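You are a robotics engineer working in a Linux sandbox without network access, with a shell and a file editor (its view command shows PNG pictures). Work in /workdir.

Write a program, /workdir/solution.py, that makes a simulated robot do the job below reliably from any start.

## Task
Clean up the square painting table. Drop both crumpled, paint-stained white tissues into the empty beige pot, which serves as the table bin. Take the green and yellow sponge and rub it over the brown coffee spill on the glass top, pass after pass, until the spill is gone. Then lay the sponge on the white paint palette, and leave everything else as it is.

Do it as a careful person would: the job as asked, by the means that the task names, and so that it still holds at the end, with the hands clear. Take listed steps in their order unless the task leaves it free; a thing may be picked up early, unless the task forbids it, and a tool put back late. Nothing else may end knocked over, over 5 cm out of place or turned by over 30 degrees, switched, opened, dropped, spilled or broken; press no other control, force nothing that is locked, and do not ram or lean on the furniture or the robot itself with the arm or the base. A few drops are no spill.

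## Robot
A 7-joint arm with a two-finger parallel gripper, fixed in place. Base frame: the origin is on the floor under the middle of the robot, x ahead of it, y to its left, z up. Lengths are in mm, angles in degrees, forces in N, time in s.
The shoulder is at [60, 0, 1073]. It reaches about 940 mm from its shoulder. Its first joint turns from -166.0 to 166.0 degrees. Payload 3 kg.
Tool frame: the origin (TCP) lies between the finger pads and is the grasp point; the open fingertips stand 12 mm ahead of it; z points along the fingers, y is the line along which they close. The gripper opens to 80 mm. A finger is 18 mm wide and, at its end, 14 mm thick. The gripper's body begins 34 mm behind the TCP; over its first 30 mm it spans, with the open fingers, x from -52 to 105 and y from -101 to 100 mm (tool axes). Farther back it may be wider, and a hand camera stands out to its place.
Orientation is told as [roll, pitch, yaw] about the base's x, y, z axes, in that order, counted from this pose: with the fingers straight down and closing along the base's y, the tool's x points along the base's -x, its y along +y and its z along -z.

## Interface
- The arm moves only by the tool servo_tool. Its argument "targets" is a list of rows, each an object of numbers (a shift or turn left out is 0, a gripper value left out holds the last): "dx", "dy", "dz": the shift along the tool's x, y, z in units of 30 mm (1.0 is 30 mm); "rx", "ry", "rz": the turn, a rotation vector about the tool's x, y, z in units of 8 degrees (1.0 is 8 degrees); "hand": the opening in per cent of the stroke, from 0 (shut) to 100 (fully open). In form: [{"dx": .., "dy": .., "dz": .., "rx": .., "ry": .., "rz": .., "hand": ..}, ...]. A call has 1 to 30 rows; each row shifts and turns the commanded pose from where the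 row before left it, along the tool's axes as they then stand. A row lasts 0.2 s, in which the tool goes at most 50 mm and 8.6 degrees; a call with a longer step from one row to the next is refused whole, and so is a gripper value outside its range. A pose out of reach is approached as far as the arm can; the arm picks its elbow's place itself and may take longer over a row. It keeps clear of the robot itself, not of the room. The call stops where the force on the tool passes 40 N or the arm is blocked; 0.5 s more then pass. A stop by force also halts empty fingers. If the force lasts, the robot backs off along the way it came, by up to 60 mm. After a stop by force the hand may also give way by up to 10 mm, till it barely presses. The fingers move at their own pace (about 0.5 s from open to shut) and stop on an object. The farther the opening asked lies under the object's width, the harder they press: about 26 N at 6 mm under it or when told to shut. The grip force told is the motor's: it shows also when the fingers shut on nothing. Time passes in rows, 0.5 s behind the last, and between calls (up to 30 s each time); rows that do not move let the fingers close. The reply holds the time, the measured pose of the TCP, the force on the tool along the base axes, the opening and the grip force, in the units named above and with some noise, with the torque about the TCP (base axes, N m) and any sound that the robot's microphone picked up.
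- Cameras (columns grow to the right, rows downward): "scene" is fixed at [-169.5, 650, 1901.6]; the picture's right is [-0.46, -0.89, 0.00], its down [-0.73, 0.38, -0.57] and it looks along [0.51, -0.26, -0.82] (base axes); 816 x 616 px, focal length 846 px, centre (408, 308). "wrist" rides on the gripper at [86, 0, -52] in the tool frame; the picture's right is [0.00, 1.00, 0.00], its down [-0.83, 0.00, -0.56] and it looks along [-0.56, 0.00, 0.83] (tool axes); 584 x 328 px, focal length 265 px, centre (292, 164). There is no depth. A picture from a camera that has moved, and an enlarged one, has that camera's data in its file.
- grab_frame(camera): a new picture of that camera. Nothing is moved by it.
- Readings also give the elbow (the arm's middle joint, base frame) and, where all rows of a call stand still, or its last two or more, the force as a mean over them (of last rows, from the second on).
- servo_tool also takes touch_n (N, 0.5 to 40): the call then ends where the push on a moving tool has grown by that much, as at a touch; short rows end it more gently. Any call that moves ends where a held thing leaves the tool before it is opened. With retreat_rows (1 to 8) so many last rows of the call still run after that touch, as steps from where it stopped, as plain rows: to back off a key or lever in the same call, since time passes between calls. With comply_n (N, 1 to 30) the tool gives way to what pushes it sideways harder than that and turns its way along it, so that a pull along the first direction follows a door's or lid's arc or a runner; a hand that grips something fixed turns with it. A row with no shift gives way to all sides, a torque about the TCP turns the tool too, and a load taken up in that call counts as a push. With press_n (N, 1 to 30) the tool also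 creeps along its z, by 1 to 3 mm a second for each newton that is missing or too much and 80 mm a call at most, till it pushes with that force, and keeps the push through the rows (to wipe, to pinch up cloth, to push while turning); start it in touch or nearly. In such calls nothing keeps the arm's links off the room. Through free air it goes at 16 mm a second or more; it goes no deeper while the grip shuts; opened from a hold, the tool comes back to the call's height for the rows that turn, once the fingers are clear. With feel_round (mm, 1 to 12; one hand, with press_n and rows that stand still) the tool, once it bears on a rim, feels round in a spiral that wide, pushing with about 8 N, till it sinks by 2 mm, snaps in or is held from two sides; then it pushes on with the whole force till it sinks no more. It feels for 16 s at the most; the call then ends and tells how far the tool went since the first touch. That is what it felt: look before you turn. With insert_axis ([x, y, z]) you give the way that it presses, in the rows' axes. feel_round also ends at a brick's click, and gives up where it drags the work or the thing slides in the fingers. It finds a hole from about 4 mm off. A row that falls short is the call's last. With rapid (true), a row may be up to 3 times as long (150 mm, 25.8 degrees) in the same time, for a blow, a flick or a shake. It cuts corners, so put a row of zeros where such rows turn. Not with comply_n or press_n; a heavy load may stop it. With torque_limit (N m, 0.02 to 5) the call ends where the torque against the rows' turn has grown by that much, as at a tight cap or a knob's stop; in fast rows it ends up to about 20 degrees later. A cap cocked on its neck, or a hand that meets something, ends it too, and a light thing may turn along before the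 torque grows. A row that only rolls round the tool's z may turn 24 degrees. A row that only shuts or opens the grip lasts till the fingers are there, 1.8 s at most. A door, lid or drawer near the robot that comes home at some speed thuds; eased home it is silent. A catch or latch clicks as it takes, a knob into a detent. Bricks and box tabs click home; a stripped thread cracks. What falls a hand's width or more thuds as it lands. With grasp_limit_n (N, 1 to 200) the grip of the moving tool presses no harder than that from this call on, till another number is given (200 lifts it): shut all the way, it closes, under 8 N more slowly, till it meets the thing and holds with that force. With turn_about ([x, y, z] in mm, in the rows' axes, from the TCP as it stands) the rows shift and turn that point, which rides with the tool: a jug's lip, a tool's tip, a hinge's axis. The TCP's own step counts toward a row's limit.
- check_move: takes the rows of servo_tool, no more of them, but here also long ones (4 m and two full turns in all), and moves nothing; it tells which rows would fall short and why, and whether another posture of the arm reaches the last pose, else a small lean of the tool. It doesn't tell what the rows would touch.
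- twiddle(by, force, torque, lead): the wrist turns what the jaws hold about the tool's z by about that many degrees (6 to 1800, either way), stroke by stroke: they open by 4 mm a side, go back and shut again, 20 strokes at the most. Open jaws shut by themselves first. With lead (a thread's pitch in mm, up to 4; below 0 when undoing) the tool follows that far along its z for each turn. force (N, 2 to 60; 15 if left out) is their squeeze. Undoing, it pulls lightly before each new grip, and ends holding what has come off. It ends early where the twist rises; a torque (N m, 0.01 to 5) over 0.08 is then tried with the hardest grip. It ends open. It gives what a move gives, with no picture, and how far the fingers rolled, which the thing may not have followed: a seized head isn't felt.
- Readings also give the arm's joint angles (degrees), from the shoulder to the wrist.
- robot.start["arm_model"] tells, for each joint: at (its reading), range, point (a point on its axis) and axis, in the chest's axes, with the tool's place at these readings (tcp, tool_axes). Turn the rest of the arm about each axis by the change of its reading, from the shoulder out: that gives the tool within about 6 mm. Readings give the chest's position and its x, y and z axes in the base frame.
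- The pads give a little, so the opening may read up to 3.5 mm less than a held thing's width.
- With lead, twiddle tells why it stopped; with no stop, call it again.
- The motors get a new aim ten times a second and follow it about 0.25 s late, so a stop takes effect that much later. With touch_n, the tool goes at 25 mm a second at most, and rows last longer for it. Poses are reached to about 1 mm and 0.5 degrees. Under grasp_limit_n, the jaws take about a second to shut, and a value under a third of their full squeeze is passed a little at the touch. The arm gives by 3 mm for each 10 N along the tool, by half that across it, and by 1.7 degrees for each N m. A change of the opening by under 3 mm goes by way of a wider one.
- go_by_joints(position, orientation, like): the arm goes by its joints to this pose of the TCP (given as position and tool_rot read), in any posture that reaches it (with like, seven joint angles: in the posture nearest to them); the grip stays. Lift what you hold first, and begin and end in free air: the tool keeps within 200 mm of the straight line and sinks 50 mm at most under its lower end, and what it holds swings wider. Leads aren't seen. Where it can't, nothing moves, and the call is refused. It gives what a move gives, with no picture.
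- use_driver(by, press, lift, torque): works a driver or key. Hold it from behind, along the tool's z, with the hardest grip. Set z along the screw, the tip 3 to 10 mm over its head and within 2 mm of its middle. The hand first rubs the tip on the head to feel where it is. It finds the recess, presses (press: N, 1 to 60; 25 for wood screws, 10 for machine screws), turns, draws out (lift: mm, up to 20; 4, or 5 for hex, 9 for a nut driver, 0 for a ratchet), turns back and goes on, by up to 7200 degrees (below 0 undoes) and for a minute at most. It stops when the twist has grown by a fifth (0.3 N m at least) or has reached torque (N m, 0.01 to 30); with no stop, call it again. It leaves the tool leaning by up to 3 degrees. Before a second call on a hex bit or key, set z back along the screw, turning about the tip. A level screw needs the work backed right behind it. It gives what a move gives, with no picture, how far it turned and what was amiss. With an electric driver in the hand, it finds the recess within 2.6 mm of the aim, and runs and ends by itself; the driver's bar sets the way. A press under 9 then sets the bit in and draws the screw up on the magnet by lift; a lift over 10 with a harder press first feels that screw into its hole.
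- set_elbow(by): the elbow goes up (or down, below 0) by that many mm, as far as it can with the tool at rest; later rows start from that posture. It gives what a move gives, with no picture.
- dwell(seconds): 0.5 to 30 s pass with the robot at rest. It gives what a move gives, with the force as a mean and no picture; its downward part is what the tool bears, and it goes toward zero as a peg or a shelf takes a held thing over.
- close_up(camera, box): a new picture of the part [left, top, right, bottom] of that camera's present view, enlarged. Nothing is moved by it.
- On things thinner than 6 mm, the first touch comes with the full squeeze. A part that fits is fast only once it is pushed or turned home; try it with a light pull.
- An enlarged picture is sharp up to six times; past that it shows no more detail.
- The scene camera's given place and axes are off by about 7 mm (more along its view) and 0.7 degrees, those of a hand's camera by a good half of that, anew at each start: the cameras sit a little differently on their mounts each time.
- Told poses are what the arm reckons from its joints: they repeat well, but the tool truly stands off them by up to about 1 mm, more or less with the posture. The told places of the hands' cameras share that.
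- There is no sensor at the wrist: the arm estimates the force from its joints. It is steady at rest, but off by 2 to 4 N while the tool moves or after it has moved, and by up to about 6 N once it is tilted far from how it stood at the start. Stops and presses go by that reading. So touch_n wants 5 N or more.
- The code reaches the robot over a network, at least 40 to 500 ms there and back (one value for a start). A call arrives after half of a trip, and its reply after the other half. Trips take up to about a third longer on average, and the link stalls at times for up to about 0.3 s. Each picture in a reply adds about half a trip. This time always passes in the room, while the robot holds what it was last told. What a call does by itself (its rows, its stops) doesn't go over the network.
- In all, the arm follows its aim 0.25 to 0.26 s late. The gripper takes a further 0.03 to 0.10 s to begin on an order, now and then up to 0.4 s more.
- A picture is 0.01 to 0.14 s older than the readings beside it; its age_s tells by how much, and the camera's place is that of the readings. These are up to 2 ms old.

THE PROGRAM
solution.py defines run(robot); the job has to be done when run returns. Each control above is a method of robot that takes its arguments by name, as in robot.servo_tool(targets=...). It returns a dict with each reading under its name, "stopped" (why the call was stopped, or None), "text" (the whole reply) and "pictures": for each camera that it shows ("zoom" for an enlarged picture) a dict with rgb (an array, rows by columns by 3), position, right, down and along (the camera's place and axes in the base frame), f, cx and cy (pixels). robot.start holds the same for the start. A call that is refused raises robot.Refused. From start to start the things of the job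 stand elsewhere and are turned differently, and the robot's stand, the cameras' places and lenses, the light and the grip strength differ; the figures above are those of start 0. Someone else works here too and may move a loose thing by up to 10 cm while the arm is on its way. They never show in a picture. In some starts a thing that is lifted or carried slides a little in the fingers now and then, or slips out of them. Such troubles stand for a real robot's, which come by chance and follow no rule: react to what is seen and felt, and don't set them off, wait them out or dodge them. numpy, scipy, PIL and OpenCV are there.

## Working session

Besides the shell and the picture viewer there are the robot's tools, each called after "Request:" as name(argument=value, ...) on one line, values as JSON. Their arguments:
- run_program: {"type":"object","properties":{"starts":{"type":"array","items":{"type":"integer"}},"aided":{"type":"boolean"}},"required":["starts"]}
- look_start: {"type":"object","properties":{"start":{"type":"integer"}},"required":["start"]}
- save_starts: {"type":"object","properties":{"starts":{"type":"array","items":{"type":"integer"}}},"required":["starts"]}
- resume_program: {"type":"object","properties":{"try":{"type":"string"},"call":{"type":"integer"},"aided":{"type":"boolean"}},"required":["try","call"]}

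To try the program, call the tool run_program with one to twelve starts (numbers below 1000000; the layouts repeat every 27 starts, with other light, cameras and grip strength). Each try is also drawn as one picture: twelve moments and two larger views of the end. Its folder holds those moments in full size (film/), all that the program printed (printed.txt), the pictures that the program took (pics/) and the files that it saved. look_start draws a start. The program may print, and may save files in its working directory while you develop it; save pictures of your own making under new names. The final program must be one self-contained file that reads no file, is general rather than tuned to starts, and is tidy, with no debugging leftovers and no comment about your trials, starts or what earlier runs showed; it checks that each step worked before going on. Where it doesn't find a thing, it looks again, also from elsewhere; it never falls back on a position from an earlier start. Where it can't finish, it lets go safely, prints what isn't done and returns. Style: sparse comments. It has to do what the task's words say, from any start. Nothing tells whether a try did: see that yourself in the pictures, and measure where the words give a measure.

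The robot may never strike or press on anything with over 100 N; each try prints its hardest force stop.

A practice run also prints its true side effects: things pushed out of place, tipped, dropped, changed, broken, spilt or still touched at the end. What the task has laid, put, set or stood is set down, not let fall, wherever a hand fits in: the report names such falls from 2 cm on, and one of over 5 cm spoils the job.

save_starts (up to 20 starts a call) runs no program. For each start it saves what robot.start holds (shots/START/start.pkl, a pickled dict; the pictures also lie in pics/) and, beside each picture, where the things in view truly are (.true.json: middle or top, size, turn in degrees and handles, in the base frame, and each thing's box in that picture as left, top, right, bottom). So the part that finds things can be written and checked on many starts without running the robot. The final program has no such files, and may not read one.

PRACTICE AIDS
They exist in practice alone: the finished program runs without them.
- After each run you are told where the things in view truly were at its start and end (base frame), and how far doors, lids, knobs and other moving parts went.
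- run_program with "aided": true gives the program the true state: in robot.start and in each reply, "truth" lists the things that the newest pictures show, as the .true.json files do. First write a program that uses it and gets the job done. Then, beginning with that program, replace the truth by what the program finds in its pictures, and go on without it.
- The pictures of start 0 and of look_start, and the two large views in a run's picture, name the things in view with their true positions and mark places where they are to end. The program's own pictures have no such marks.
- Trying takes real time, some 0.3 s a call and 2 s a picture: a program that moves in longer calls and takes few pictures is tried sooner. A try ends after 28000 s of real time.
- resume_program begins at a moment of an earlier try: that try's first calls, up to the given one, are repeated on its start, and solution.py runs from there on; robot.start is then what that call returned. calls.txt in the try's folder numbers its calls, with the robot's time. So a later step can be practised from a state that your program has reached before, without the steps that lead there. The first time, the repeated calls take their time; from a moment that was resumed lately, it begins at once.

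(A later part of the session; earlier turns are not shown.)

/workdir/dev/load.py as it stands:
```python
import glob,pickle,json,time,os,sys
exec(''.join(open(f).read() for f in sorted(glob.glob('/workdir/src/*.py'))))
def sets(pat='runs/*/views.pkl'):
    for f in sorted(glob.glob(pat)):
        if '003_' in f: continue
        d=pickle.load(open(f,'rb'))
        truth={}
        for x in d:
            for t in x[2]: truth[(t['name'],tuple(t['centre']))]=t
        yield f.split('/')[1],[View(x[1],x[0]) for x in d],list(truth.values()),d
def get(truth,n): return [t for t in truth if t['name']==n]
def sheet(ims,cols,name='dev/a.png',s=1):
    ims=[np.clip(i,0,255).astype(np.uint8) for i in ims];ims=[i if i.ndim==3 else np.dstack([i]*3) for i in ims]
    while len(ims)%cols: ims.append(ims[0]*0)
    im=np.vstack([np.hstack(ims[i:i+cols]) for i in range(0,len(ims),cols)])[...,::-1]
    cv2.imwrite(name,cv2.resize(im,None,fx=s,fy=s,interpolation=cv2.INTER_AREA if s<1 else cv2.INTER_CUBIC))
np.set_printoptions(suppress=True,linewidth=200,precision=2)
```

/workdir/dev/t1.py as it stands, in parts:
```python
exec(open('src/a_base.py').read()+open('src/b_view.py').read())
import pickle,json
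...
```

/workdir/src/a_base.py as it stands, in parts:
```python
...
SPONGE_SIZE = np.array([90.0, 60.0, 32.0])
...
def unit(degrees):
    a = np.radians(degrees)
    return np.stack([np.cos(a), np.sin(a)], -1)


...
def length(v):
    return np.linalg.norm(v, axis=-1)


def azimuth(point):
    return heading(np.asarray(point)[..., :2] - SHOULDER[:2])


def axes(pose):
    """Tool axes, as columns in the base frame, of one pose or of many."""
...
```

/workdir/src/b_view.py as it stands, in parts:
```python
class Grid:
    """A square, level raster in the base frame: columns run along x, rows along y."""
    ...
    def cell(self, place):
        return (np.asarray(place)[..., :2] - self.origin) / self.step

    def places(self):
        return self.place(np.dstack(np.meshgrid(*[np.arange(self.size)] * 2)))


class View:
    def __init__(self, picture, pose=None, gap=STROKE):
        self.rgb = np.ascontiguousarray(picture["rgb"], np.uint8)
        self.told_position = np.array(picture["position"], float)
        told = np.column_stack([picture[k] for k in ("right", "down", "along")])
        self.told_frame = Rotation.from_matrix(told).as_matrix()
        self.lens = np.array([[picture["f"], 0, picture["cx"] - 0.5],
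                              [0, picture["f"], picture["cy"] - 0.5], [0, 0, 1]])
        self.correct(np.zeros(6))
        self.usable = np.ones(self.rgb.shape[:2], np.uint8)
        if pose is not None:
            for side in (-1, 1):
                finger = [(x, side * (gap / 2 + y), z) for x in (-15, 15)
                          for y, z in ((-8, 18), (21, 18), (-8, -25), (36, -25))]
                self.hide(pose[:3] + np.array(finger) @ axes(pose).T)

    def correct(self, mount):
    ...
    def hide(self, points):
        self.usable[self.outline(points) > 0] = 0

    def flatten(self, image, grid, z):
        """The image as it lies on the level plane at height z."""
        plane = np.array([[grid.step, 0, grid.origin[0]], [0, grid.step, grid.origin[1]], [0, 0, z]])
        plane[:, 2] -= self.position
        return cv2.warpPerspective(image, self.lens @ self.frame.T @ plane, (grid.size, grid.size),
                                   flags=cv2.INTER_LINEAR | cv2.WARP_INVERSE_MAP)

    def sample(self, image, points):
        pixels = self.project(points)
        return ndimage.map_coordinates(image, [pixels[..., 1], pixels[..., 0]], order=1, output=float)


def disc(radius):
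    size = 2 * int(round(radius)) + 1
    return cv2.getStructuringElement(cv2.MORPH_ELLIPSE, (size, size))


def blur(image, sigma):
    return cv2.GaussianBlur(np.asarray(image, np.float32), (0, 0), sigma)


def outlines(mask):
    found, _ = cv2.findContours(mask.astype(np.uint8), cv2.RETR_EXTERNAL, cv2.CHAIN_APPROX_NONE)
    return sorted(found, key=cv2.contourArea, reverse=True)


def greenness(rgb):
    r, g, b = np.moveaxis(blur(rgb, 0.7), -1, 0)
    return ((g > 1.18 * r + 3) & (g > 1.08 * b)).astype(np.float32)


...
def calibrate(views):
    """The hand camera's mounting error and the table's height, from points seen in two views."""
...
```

```bash
cd /workdir; cat > dev/t5.py <<'E'
exec(open('dev/load.py').read())
ims=[]
U=unit(np.arange(0,360,15.))
for n,V,truth,d in list(sets())[:6:2]:
    V=V[:6];m,z=calibrate(V);t=time.time()
    for name,r,h in (('brush pot',42,101),('ribbed glass',37,143),('flared glass',41,149)):
        c=np.array(get(truth,name)[0]['centre'][:2])
        for v in V: v.hide(np.r_[np.c_[c+r*U,np.full(24,z)],np.c_[c+r*U,np.full(24,z+h)]])
    c=np.array(get(truth,'ribbed glass')[0]['centre'][:2])+[-80,30]
    G=Grid(c,310,1.25)
    F=[]
    for v in V:
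        g=np.log(blur(v.rgb,.7)+20)
        F.append(np.dstack([g[...,2]-blur(g[...,2],5),1.5*(g[...,2]-g[...,0]),1.5*(g[...,1]-g[...,0])]))
    hs=np.arange(0,70,2.);C=[]
    for h in hs:
        W=np.array([v.flatten(v.usable,G,z+h) for v in V],np.float32)
        X=np.array([v.flatten(f,G,z+h) for v,f in zip(V,F)])
        N=W.sum(0);mu=(X*W[...,None]).sum(0)/(N[...,None]+1e-6)
        e=(np.sqrt(((X-mu)**2).sum(-1))*W).sum(0);dof=np.sqrt(N*np.maximum(N-1,0))
        C.append((blur(e,2.5)+.05)/(blur(dof,2.5)+.2)*(1+h*.004))
    H=hs[np.argmin(C,0)]
    W=np.array([v.flatten(v.usable,G,z) for v in V])>0
    X=np.array([v.flatten(v.rgb,G,z) for v in V],np.float32);X[~W]=np.nan
    M=np.nan_to_num(np.nanmedian(X,0))
    print(time.time()-t)
    ims+=[M,cv2.applyColorMap((np.minimum(H,40)*6.3).astype(np.uint8),cv2.COLORMAP_TURBO)[...,::-1]]
sheet(ims[::2]+ims[1::2],3,s=1.2)
E
python3 dev/t5.py 2>/dev/null
```

```text
3.2031562328338623
2.698436737060547
2.573556661605835
```

View /workdir/dev/a.png

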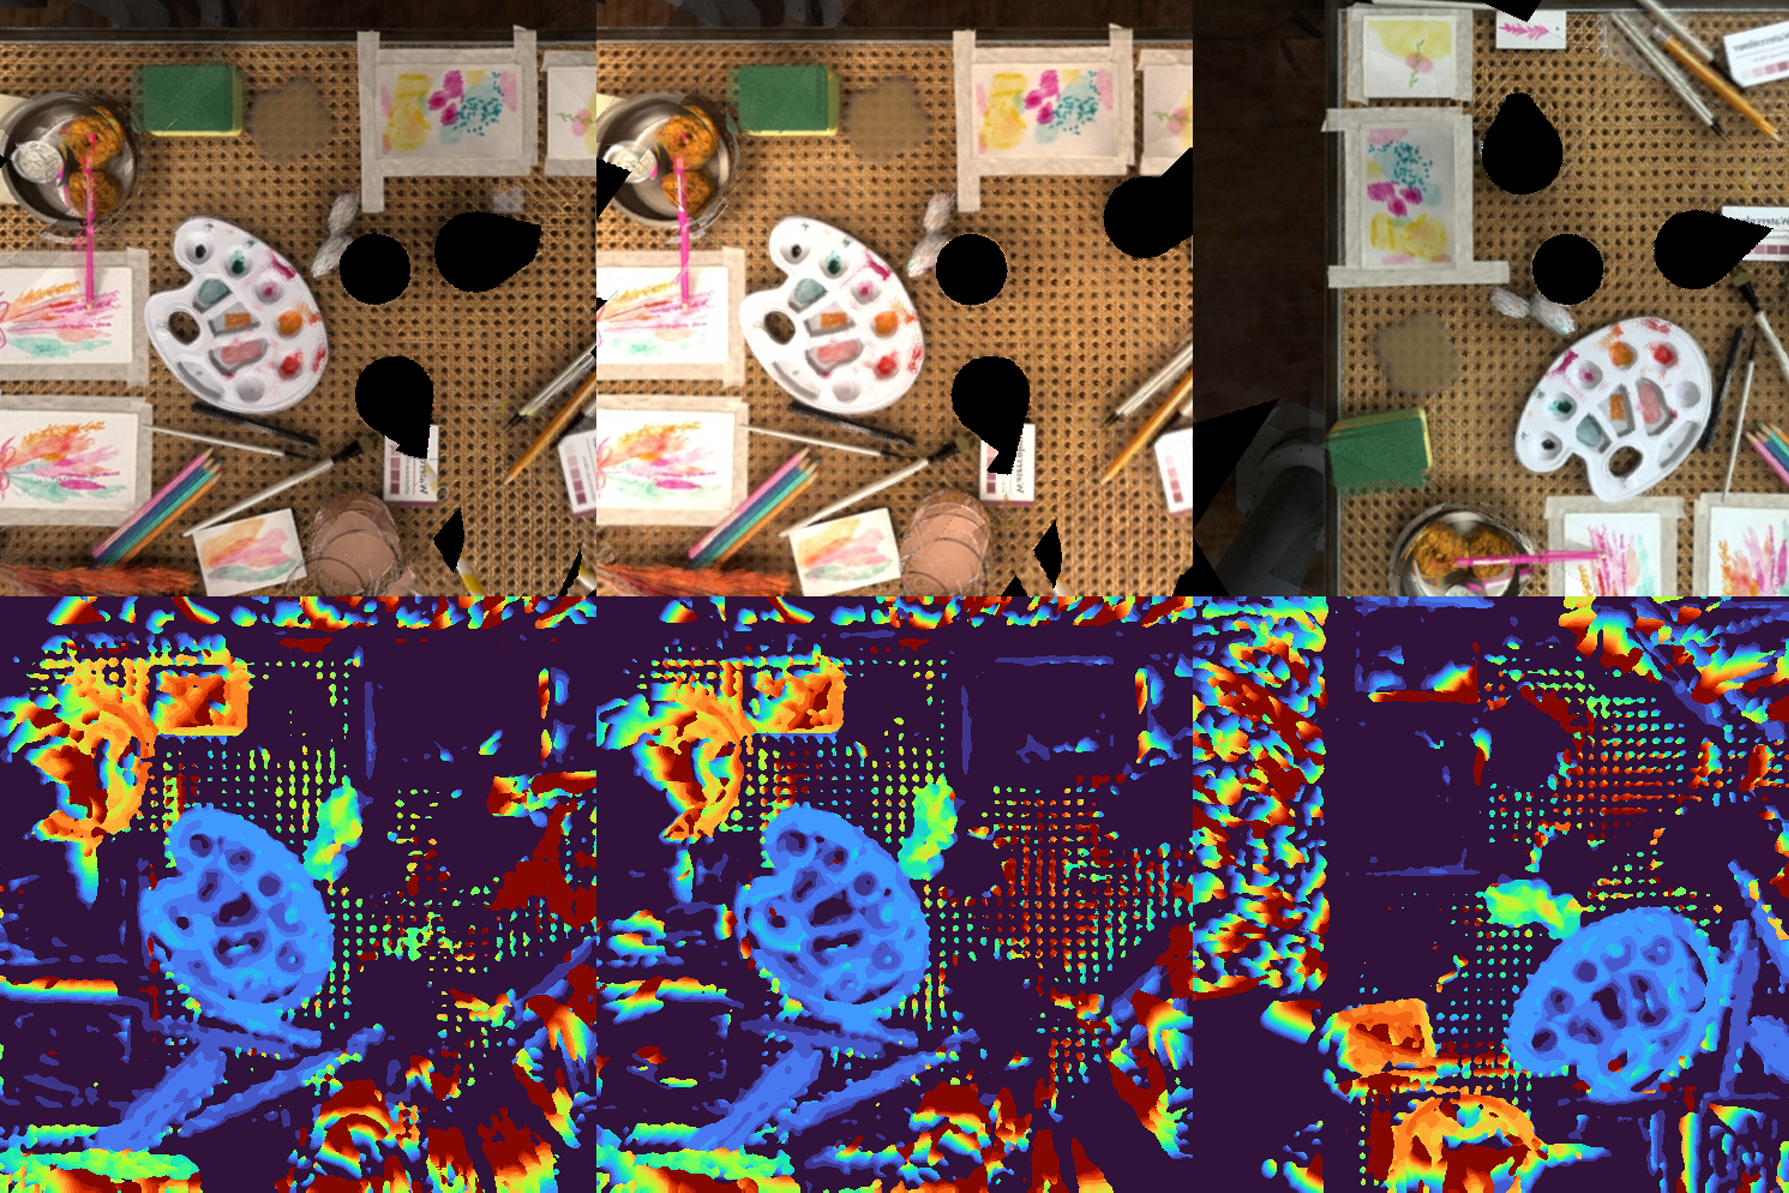

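```bash
cd /workdir; python3 - <<'E'
s=open('src/b_view.py').read()
s=s.replace("""for x in (-15, 15)
                          for y, z in ((-8, 18), (21, 18), (-8, -25), (36, -25))]
                self.hide(pose[:3] + np.array(finger) @ axes(pose).T)
""","""for x in (-13, 13)
                          for y, z in ((-7, 17), (20, 17), (-7, -25), (35, -25))]
                self.hide(pose[:3] + np.array(finger) @ axes(pose).T)
""")
open('src/b_view.py','w').write(s)
E
cat > src/c_find.py <<'E'


@dataclass
class Vessel:
    centre: np.ndarray
    radius: float
    top: float
    is_pot: bool

    def rim(self, grow=0.0):
        return circle(self.centre, self.radius + grow, self.top)


@dataclass
class Lump:
    """An oblong thing: its middle, the heading of its long side, and its half sizes."""
    centre: np.ndarray
    angle: float
    half: np.ndarray

    def spread(self):
        return Rotation.from_euler("z", self.angle, degrees=True).as_matrix() * self.half

    def corners(self):
        signs = [(x, y, z) for z in (-1, 1) for x, y in ((1, 1), (-1, 1), (-1, -1), (1, -1))]
        return self.centre + np.array(signs) @ self.spread().T


def circle(centre, radius, z):
    return np.c_[centre + radius * unit(np.arange(0, 360, 3.0)), np.full(120, z)]


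def ramp(value, low, high):
    return np.clip((value - low) / (high - low), 0, 1).astype(np.float32)


def ridges(view):
    """Positive on thin bright lines, negative on thin dark ones."""
    grey = np.log(view.rgb.mean(2) + 15)
    return np.tanh((blur(grey, 0.8) - blur(grey, 2.5)) / 0.12) * view.usable


def paleness(rgb):
    rgb = blur(rgb, 0.7) + 1
    white = rgb[rgb[..., 2] >= np.percentile(rgb[..., 2], 98)].mean(0)
    cast = np.clip(white[2] / white[0], 0.8, 1.05)
    return ramp(rgb[..., 2] / rgb[..., 0] / cast, 0.6, 0.74) * ramp(rgb[..., 2] / white[2], 0.2, 0.32)


def focus(views, images, grid, z, prior=0.01):
    """The mean of the images on a level plane, in which only things at that height are sharp."""
    total = sum(v.flatten(image * v.usable, grid, z) for v, image in zip(views, images))
    return total / (prior + sum(v.flatten(v.usable.astype(np.float32), grid, z) for v in views))


def best_rings(views, grid, heights, radii):
    """For bright and for dark rings: the score, radius and height of the best one at each cell."""
    lines = [ridges(v) for v in views]
    span = int(max(radii) / grid.step) + 2
    distance = np.hypot(*np.mgrid[-span:span + 1, -span:span + 1]) * grid.step
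    best = np.zeros((2, grid.size, grid.size, 3), np.float32)
    for z in heights:
        plane = focus(views, lines, grid, z, prior=min(1.0, 0.1 * len(views)))
        for radius in radii:
            ring = ramp(-np.abs(distance - radius), -grid.step, 0)
            score = cv2.filter2D(plane, -1, ring / ring.sum())
            for layer, signed in zip(best, (score, -score)):
                better = signed > np.maximum(layer[..., 0], 0.1)
                layer[better, 0] = signed[better]
                layer[better, 1:] = radius, z
    return best


def polish(cost, guess, steps):
    simplex = guess + np.vstack([np.zeros(len(steps)), np.diag(steps)])
    options = {"initial_simplex": simplex, "xatol": 0.05, "fatol": 1e-4}
    result = minimize(cost, guess, method="Nelder-Mead", options=options)
    return result.x, result.fun


def find_vessels(views, grid, table):
    """The pot, by its bright rim, and the glasses, by their dark rims or the edge of the drink."""
    rings = best_rings(views, grid, table + np.arange(88, 156, 3), np.arange(31, 41, 1.5))
    lines = [ridges(v) for v in views]
    vessels = []
    while rings[..., 0].max() > 0.29:
        dark, row, column = np.unravel_index(rings[..., 0].argmax(), rings.shape[:3])

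        def misfit(q):
            ring = circle(q[:2], q[2], q[3])
            return (2 * dark - 1) * sum(v.sample(line, ring).mean() for v, line in zip(views, lines))

        fit, _ = polish(misfit, np.r_[grid.place([column, row]), rings[dark, row, column, 1:]], [1] * 4)
        rings[:, length(grid.places() - grid.place([column, row])) < 70] = 0
        centre, radius, top = fit[:2], fit[2], fit[3]
        if not dark and radius > 36 and abs(top - table - POT_HEIGHT) < 6:
            vessels.append(Vessel(centre, radius + 2.3, top, not any(v.is_pot for v in vessels)))
        elif top - table > 130:
            vessels.append(Vessel(centre, radius + (1.1 if dark else 4.0), top + 1.5, False))
        else:
            # A clear rim may stand unseen above and outside the edge of the drink.
            vessels.append(Vessel(centre, 41.0, table + 150, False))
    return vessels


def height_map(views, grid, table):
    """Heights over the glass top by a sweep of level planes; NaN where too few views agree."""
    layers = []
    for view in views:
        r, g, b = np.moveaxis(np.log(blur(view.rgb, 0.7) + 20), -1, 0)
        texture = 0.3 * np.tanh((b - blur(b, 5)) / 0.25)
        layers.append(np.dstack([texture, 1.3 * (b - r), 1.3 * (g - r), np.ones_like(r)])
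                      * view.usable[..., None])
    squares = [(layer[..., :3]**2).sum(2) for layer in layers]
    levels = np.r_[np.arange(-6, 40, 2.0), np.arange(40, 70, 4.0)]
    costs = []
    for level in levels:
        sums = sum(v.flatten(layer, grid, table + level) for v, layer in zip(views, layers))
        square = sum(v.flatten(image, grid, table + level) for v, image in zip(views, squares))
        count = sums[..., 3]
        scatter = np.maximum(square - (sums[..., :3]**2).sum(2) / np.maximum(count, 1), 0)
        spread = np.sqrt((scatter + 0.01) / (np.maximum(count - 1, 0) + 0.1))
        costs.append(blur(spread, 3 / grid.step) * (1 + 0.005 * level))
    heights = levels[np.argmin(costs, 0)].astype(np.float32)
    heights[sum(v.flatten(v.usable, grid, table + 15) for v in views) < 2] = np.nan
    return heights


def oval(grid, centre, angle, half):
    """The distance of every cell from an oval's edge, roughly; negative inside."""
    offset = grid.places() - centre
    reach = np.hypot(offset @ unit(angle) / half[0], offset @ unit(angle + 90) / half[1])
    return (length(offset) + 1e-6 * half[1]) * (1 - 1 / (reach + 1e-6))


def oval_filter(grid, centre, angle, half):
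    edge = oval(grid, centre, angle, half)
    inside = ramp(-edge, -1, 1)
    around = ramp(-edge, -8, -6) - inside
    return inside / inside.sum() - around / around.sum()


def find_tissues(views, grid, table, heights):
    """Pale, oblong lumps that stand clear of what is round them; the clearest come first."""
    known = np.nan_to_num(heights)
    raised = cv2.dilate(ramp(blur(known, 1), 10, 14) * (known < 38), disc(1))
    likely = raised * focus(views, [paleness(v.rgb) for v in views], grid, table + 14)
    patch = Grid([0, 0], 42, grid.step)
    angles = np.arange(0, 180, 15)
    scores = np.array([cv2.filter2D(likely, -1, oval_filter(patch, 0, a, TISSUE_HALF)) for a in angles])
    tissues = []
    while scores.max() > 0.4:
        turn, row, column = np.unravel_index(scores.argmax(), scores.shape)
        place = grid.place([column, row])
        near, near_heights = (cv2.getRectSubPix(m, (patch.size,) * 2, (float(column), float(row)))
                              for m in (likely, known))

        def misfit(q):
            odd_size = np.sum((np.log(np.abs(q[3:]) / TISSUE_HALF[:2]))**2)
            return 0.5 * odd_size - (near * oval_filter(patch, q[:2], q[2], q[3:])).sum()

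        fit, cost = polish(misfit, np.r_[0, 0, angles[turn], TISSUE_HALF[:2]], [2, 2, 8, 2, 2])
        scores[:, oval(grid, place, angles[turn], TISSUE_HALF) < 11] = 0
        edge = oval(patch, fit[:2], fit[2], fit[3:])
        top = np.percentile(near_heights[edge < -3], 80)
        ground = max(0, np.median(near_heights[(edge > 6) & (edge < 14)]))
        if DEBUG: print('   cand', (place + fit[:2]).round(1), fit[2:].round(1), round(-cost, 2), top, ground)
        if -cost > 0.5 and ground < 12 and 13 < top - ground < 31:
            ground = ground if ground > 6 and top > 27 else 0
            centre = np.r_[place + fit[:2], table + ground + TISSUE_HALF[2]]
            tissues.append(Lump(centre, fit[2], np.r_[fit[3:], TISSUE_HALF[2]]))
    return tissues


def find_palette(views, grid, table, heights):
    """The outline of a large pale plate that stands a little over the glass, or None."""
    pale = focus(views, [paleness(v.rgb) for v in views], grid, table + PALETTE_HEIGHT) > 0.5
    plate = (pale & (heights >= 4) & (heights <= 12)).astype(np.uint8)
    filled = cv2.drawContours(np.zeros_like(plate), outlines(cv2.morphologyEx(
        plate, cv2.MORPH_CLOSE, disc(4 / grid.step))), -1, 1, -1)
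    for outline in outlines(cv2.morphologyEx(filled, cv2.MORPH_OPEN, disc(16 / grid.step))):
        if 15000 < cv2.contourArea(outline) * grid.step**2 < 36000:
            return grid.place(outline[:, 0])
    return None


def find_sponge(views, grid, table):
    green = focus(views, [greenness(v.rgb) for v in views], grid, table + SPONGE_SIZE[2] - 3) > 0.6
    for outline in outlines(cv2.morphologyEx(green.astype(np.uint8), cv2.MORPH_OPEN, disc(3))):
        middle, sides, angle = cv2.minAreaRect(outline)
        angle += 90 * (sides[0] < sides[1])
        if DEBUG: print('   sponge', np.array(sides) * grid.step)
        if np.abs(np.sort(sides)[::-1] * grid.step - SPONGE_SIZE[:2]).max() < 11:
            return Lump(np.r_[grid.place(middle), table + SPONGE_SIZE[2] / 2], angle, SPONGE_SIZE / 2)
    return None
E
sed -i 's/^SPONGE_SIZE = .*/&\nTISSUE_HALF = np.array([24.0, 13.5, 12.5])\nPOT_HEIGHT = 100.0\nPALETTE_HEIGHT = 9.0\nDEBUG = True/' src/a_base.py
cat > dev/t6.py <<'E'
exec(open('dev/load.py').read())
ims=[]
for n,V,truth,d in sets():
    m,z=calibrate(V);t=time.time();print(n)
    c=np.array(get(truth,'ribbed glass')[0]['centre'][:2]);c=c-60*unit(azimuth(c))
    G=Grid(c,390,1.5)
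    ves=find_vessels(V,G,z);print('  ',[(*v.centre.round().tolist(),round(float(v.radius),1),round(float(v.top-z)),v.is_pot) for v in ves],round(time.time()-t,1))
    for q in ves:
        for v in V: v.hide(np.r_[q.rim(1),circle(q.centre,q.radius-1,z)])
    H=height_map(V,G,z)
    T=find_tissues(V,G,z,H);P=find_palette(V,G,z,H);S=find_sponge(V,G,z)
    print('   true',[x['centre'][:2] for x in get(truth,'crumpled tissue')],S.centre-get(truth,'sponge')[0]['centre'],S.angle,cv2.contourArea(P.astype(np.float32)),round(time.time()-t,1))
    im=np.ascontiguousarray(cv2.applyColorMap((np.clip(np.nan_to_num(H,nan=-8)+8,0,50)*5).astype(np.uint8),cv2.COLORMAP_TURBO)[...,::-1])
    cv2.polylines(im,[G.cell(P).astype(np.int32)],True,(255,255,255))
    for x in T: cv2.ellipse(im,(G.cell(x.centre),x.half[:2]*2/G.step,x.angle),(0,0,0))
    ims.append(im)
sheet(ims[:6],3)
E
python3 dev/t6.py
```

```text
005_start0
   [(674.0, 506.0, 40.3, 99, True), (590.0, 654.0, 41.0, 150, False), (570.0, 523.0, 36.6, 142, False), (548.0, 791.0, 41.0, 150, False)] 2.9
   cand [533.6 461.9] [124.   23.5  12.4] 0.77 22.0 2.0
   cand [520.1 507.1] [131.6  26.8  11.8] 0.76 24.0 8.0
   cand [197.1 367.1] [124.   23.8  11.8] 0.67 26.0 2.0
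   cand [748.2 342. ] [88.3 24.  10.7] 0.56 37.600006 0
   cand [750.  396.3] [98.7 21.5 10.8] 0.57 30.0 0
   cand [226.2 422.6] [57.5 23.6 13.8] 0.52 30.0 18.0
   cand [817.  670.6] [85.6 22.4 12.2] 0.47 26.0 0
   cand [267.8 524. ] [79.7 23.9  9.7] 0.53 20.0 2.0
   cand [773.3 684.7] [159.2  25.1  10.3] 0.52 24.0 6.0
   sponge [91.5 61.5]
   true [[523.0, 503.0], [533.0, 461.0]] [-0.18  0.83  0.91] 0.0 26403.753456115723 5.5
005_start14
   [(740.0, 426.0, 39.9, 100, True), (598.0, 740.0, 41.0, 150, False), (621.0, 471.0, 36.8, 142, False), (640.0, 603.0, 41.0, 150, False)] 2.6
   cand [583.3 411.3] [118.9  23.7  12.2] 0.79 22.0 0
   cand [711.1 510.6] [65.8 27.7 12.2] 0.8 24.0 8.0
   cand [645.6 817.8] [ 1.4 28.7 12.8] 0.5 28.0 12.0
   cand [297.5 324.6] [115.4  23.2  12.5] 0.51 22.0 30.0
   cand [824.1 634.9] [154.   22.5  10.1] 0.55 32.0 0
   cand [234.  354.4] [101.6  19.3  11.8] 0.53 26.0 0
   cand [318.4 472.7] [80.2 20.5  9.9] 0.54 20.0 0
   cand [272.4 364.4] [109.3  23.8  14. ] 0.44 32.0 12.0
   cand [297.8 821. ] [40.2 26.8 12.4] 0.41 22.0 24.0
   sponge [93.37 62.89]
   true [[711.0, 512.0], [583.0, 411.0]] [ 0.73 -1.09  0.66] 21.037511825561523 25985.25 5.1
005_start15
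   [(801.0, 469.0, 40.1, 99, True), (641.0, 654.0, 41.0, 150, False), (598.0, 791.0, 41.0, 150, False), (620.0, 523.0, 37.1, 142, False)] 2.5
   cand [570.1 506.5] [131.5  27.1  11.8] 0.75 24.0 8.0
   cand [583.4 461.9] [123.6  23.2  12.2] 0.7 22.0 6.0
   cand [799.7 339.9] [85.1 23.2 11.3] 0.7 34.0 0
   cand [367.3 580.8] [95.1 23.6 10.1] 0.62 32.0 0
   cand [273.8 411.1] [77.7 24.  13.4] 0.54 26.0 18.0
   cand [288.9 731.1] [51.2 24.8 11.7] 0.52 32.0 0
   cand [821.7 685.7] [162.   25.4   9.6] 0.56 22.0 2.0
   cand [319.7 527. ] [89.4 20.6  9.4] 0.6 18.0 0
   cand [315.3 747.1] [ 3.8 22.2  7.6] 0.65 24.0 0
   cand [796.7 398.4] [100.8  22.2   7.8] 0.53 32.0 0
   sponge [63.  91.5]
   true [[573.0, 503.0], [583.0, 461.0]] [-0.64  0.59  0.39] 180.0 26275.50846862886 5.2
005_start16
   [(773.0, 421.0, 40.0, 100, True), (598.0, 740.0, 41.0, 150, False), (641.0, 603.0, 41.0, 150, False), (621.0, 471.0, 36.8, 142, False)] 2.3
   cand [582.8 411.6] [119.4  24.8  13.2] 0.79 22.0 4.0
   cand [694.6 425. ] [74.  27.7 12. ] 0.74 24.0 10.0
   cand [251.9 312.7] [142.3  22.   12.2] 0.69 28.0 0
   cand [278.4 368.1] [65.4 23.5 15.2] 0.59 30.0 5.0
   cand [318.3 470.2] [76.4 21.4 10. ] 0.61 22.0 2.0
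   cand [302.  826.4] [29.5 24.3 15.4] 0.43 26.0 26.0
   cand [297.7 319.3] [144.   21.8  11.8] 0.52 28.0 28.0
   cand [810.8 644.4] [113.6  22.   11.7] 0.48 28.0 4.0
   cand [284.9 596.7] [-2.1 26.9  9.3] 0.54 24.0 0
   sponge [96. 63.]
   true [[692.0, 428.0], [583.0, 411.0]] [-0.38 -1.67  0.95] 0.0 26767.125 4.8
005_start19
   [(426.0, -740.0, 40.1, 99, True), (472.0, -620.0, 37.0, 142, False), (603.0, -640.0, 41.0, 150, False), (741.0, -598.0, 41.0, 150, False)] 2.6
   cand [ 410.4 -582.9] [33.7 23.5 12.7] 0.76 22.0 4.0
   cand [ 455.6 -570.1] [41.8 27.6 12.1] 0.73 24.0 8.0
   cand [ 473.4 -315. ] [158.4  23.   12.3] 0.66 26.0 0
   cand [ 361.4 -270.4] [ 4.3 25.  12.8] 0.56 30.0 24.0
   cand [ 688.1 -825.2] [159.9  20.8  13.2] 0.56 24.0 0
   cand [ 695.1 -310.7] [98.5 26.9 10.5] 0.62 30.0 0
   cand [ 376.2 -234.8] [172.5  24.3  13.4] 0.51 20.0 0
   cand [ 827.3 -307.1] [133.1  26.2  13.4] 0.46 30.0 30.0
   cand [ 633.6 -821.4] [68.6 25.8  9.3] 0.57 22.0 4.0
   cand [ 516.  -862.5] [27.  22.4 13.5] 0.45 24.0 2.0
   cand [ 815.1 -545.8] [97.1 19.9  9.1] 0.58 34.0 0
   cand [ 352.  -812.5] [140.5  28.8  10. ] 0.54 24.0 0
   cand [ 597.8 -333.4] [93.1 25.6  9.5] 0.5 24.0 0
   cand [ 549.8 -829.2] [40.9 23.7 10.4] 0.45 22.0 2.0
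   sponge [64.64 96.16]
   true [[453.0, -573.0], [411.0, -583.0]] [-1.47  0.26  0.1 ] 170.90972137451172 26434.12989807129 5.0
005_start2
   [(856.0, -237.0, 40.0, 101, True), (774.0, -102.0, 36.9, 142, False), (880.0, -23.0, 41.0, 150, False), (947.0, 103.0, 41.0, 150, False)] 2.1
   cand [726.7 -78.2] [86.4 26.7 11.9] 0.76 24.0 6.0
   cand [ 704.4 -118.9] [78.1 22.8 12.3] 0.72 22.0 2.0
   cand [ 771.7 -357.1] [45.9 23.9 11.2] 0.65 34.0 0
   cand [398.4  53.2] [90.4 23.2 11.9] 0.56 26.0 6.0
   cand [557.2 109.4] [29.4 21.7 10.5] 0.54 22.0 2.0
   cand [424.9  99.2] [18.8 22.6 14.1] 0.47 28.0 4.0
   cand [1031.9 -112.4] [71.7 22.7 11.9] 0.46 26.0 6.0
   cand [436.  18.] [92.9 20.3 11.9] 0.48 26.0 34.0
   sponge [63.64 94.4 ]
   true [[726.0, -84.0], [703.0, -122.0]] [0.27 2.13 1.16] 135.0 26065.124992892146 4.3
005_start7
   [(729.0, 408.0, 40.1, 100, True), (621.0, 423.0, 37.0, 142, False), (599.0, 692.0, 41.0, 150, False), (641.0, 555.0, 41.0, 150, False)] 2.2
   cand [583.8 362.1] [122.9  23.   12.3] 0.76 22.0 2.0
   cand [570.6 407. ] [131.2  26.8  12. ] 0.74 24.0 6.0
   cand [536.5 776.1] [110.3  19.9  11.4] 0.46 26.0 0
   cand [248.6 267.9] [132.   23.5  11.3] 0.62 26.0 2.0
   cand [801.1 239.5] [87.1 23.5 12.1] 0.58 34.0 0
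   cand [273.4 312.6] [101.1  25.   14.2] 0.52 28.0 32.0
   cand [317.3 422.5] [75.3 22.2 10.3] 0.56 22.0 0
   cand [656.1 781.6] [90.1 23.9  9.6] 0.57 22.0 0
   cand [814.6 594.5] [133.7  23.1  12.3] 0.46 24.0 6.0
   cand [830.4 636. ] [95.7 25.  13.5] 0.45 24.0 0
   cand [305.9 779.5] [51.8 23.9 13.7] 0.45 24.0 26.0
   cand [234.5 296. ] [102.8  25.8  10. ] 0.49 22.0 0
   sponge [63. 93.]
   true [[573.0, 403.0], [583.0, 361.0]] [1.08 0.39 0.89] 90.0 26078.625 4.5
005_start9
   [(780.0, 384.0, 40.0, 100, True), (599.0, 688.0, 41.0, 150, False), (621.0, 420.0, 36.9, 142, False), (641.0, 551.0, 41.0, 150, False)] 1.9
   cand [583.9 359.5] [119.1  23.7  13. ] 0.82 22.0 0
   cand [701.9 397.9] [78.3 27.4 12.5] 0.76 24.0 6.0
   cand [250.6 264. ] [134.5  20.4  12. ] 0.7 28.0 2.0
   cand [298.3 274.6] [107.6  23.2  13.7] 0.53 28.0 28.0
   cand [320.8 416.2] [82.1 22.5 11.7] 0.56 24.0 0
   cand [307.3 777.7] [49.8 24.1 15.1] 0.5 26.0 28.0
   cand [280.8 309.3] [155.8  23.   14.8] 0.49 30.0 28.0
   cand [820.9 583.3] [160.9  23.2   9.6] 0.55 22.0 6.0
   cand [234.9 626.3] [87.5 24.6  9.1] 0.57 20.0 0
   cand [286.2 546.2] [ 3.5 26.   9.3] 0.49 24.0 0
   sponge [63. 93.]
   true [[700.0, 401.0], [583.0, 361.0]] [ 0.58 -2.11  0.45] 180.0 26107.875 4.0
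```

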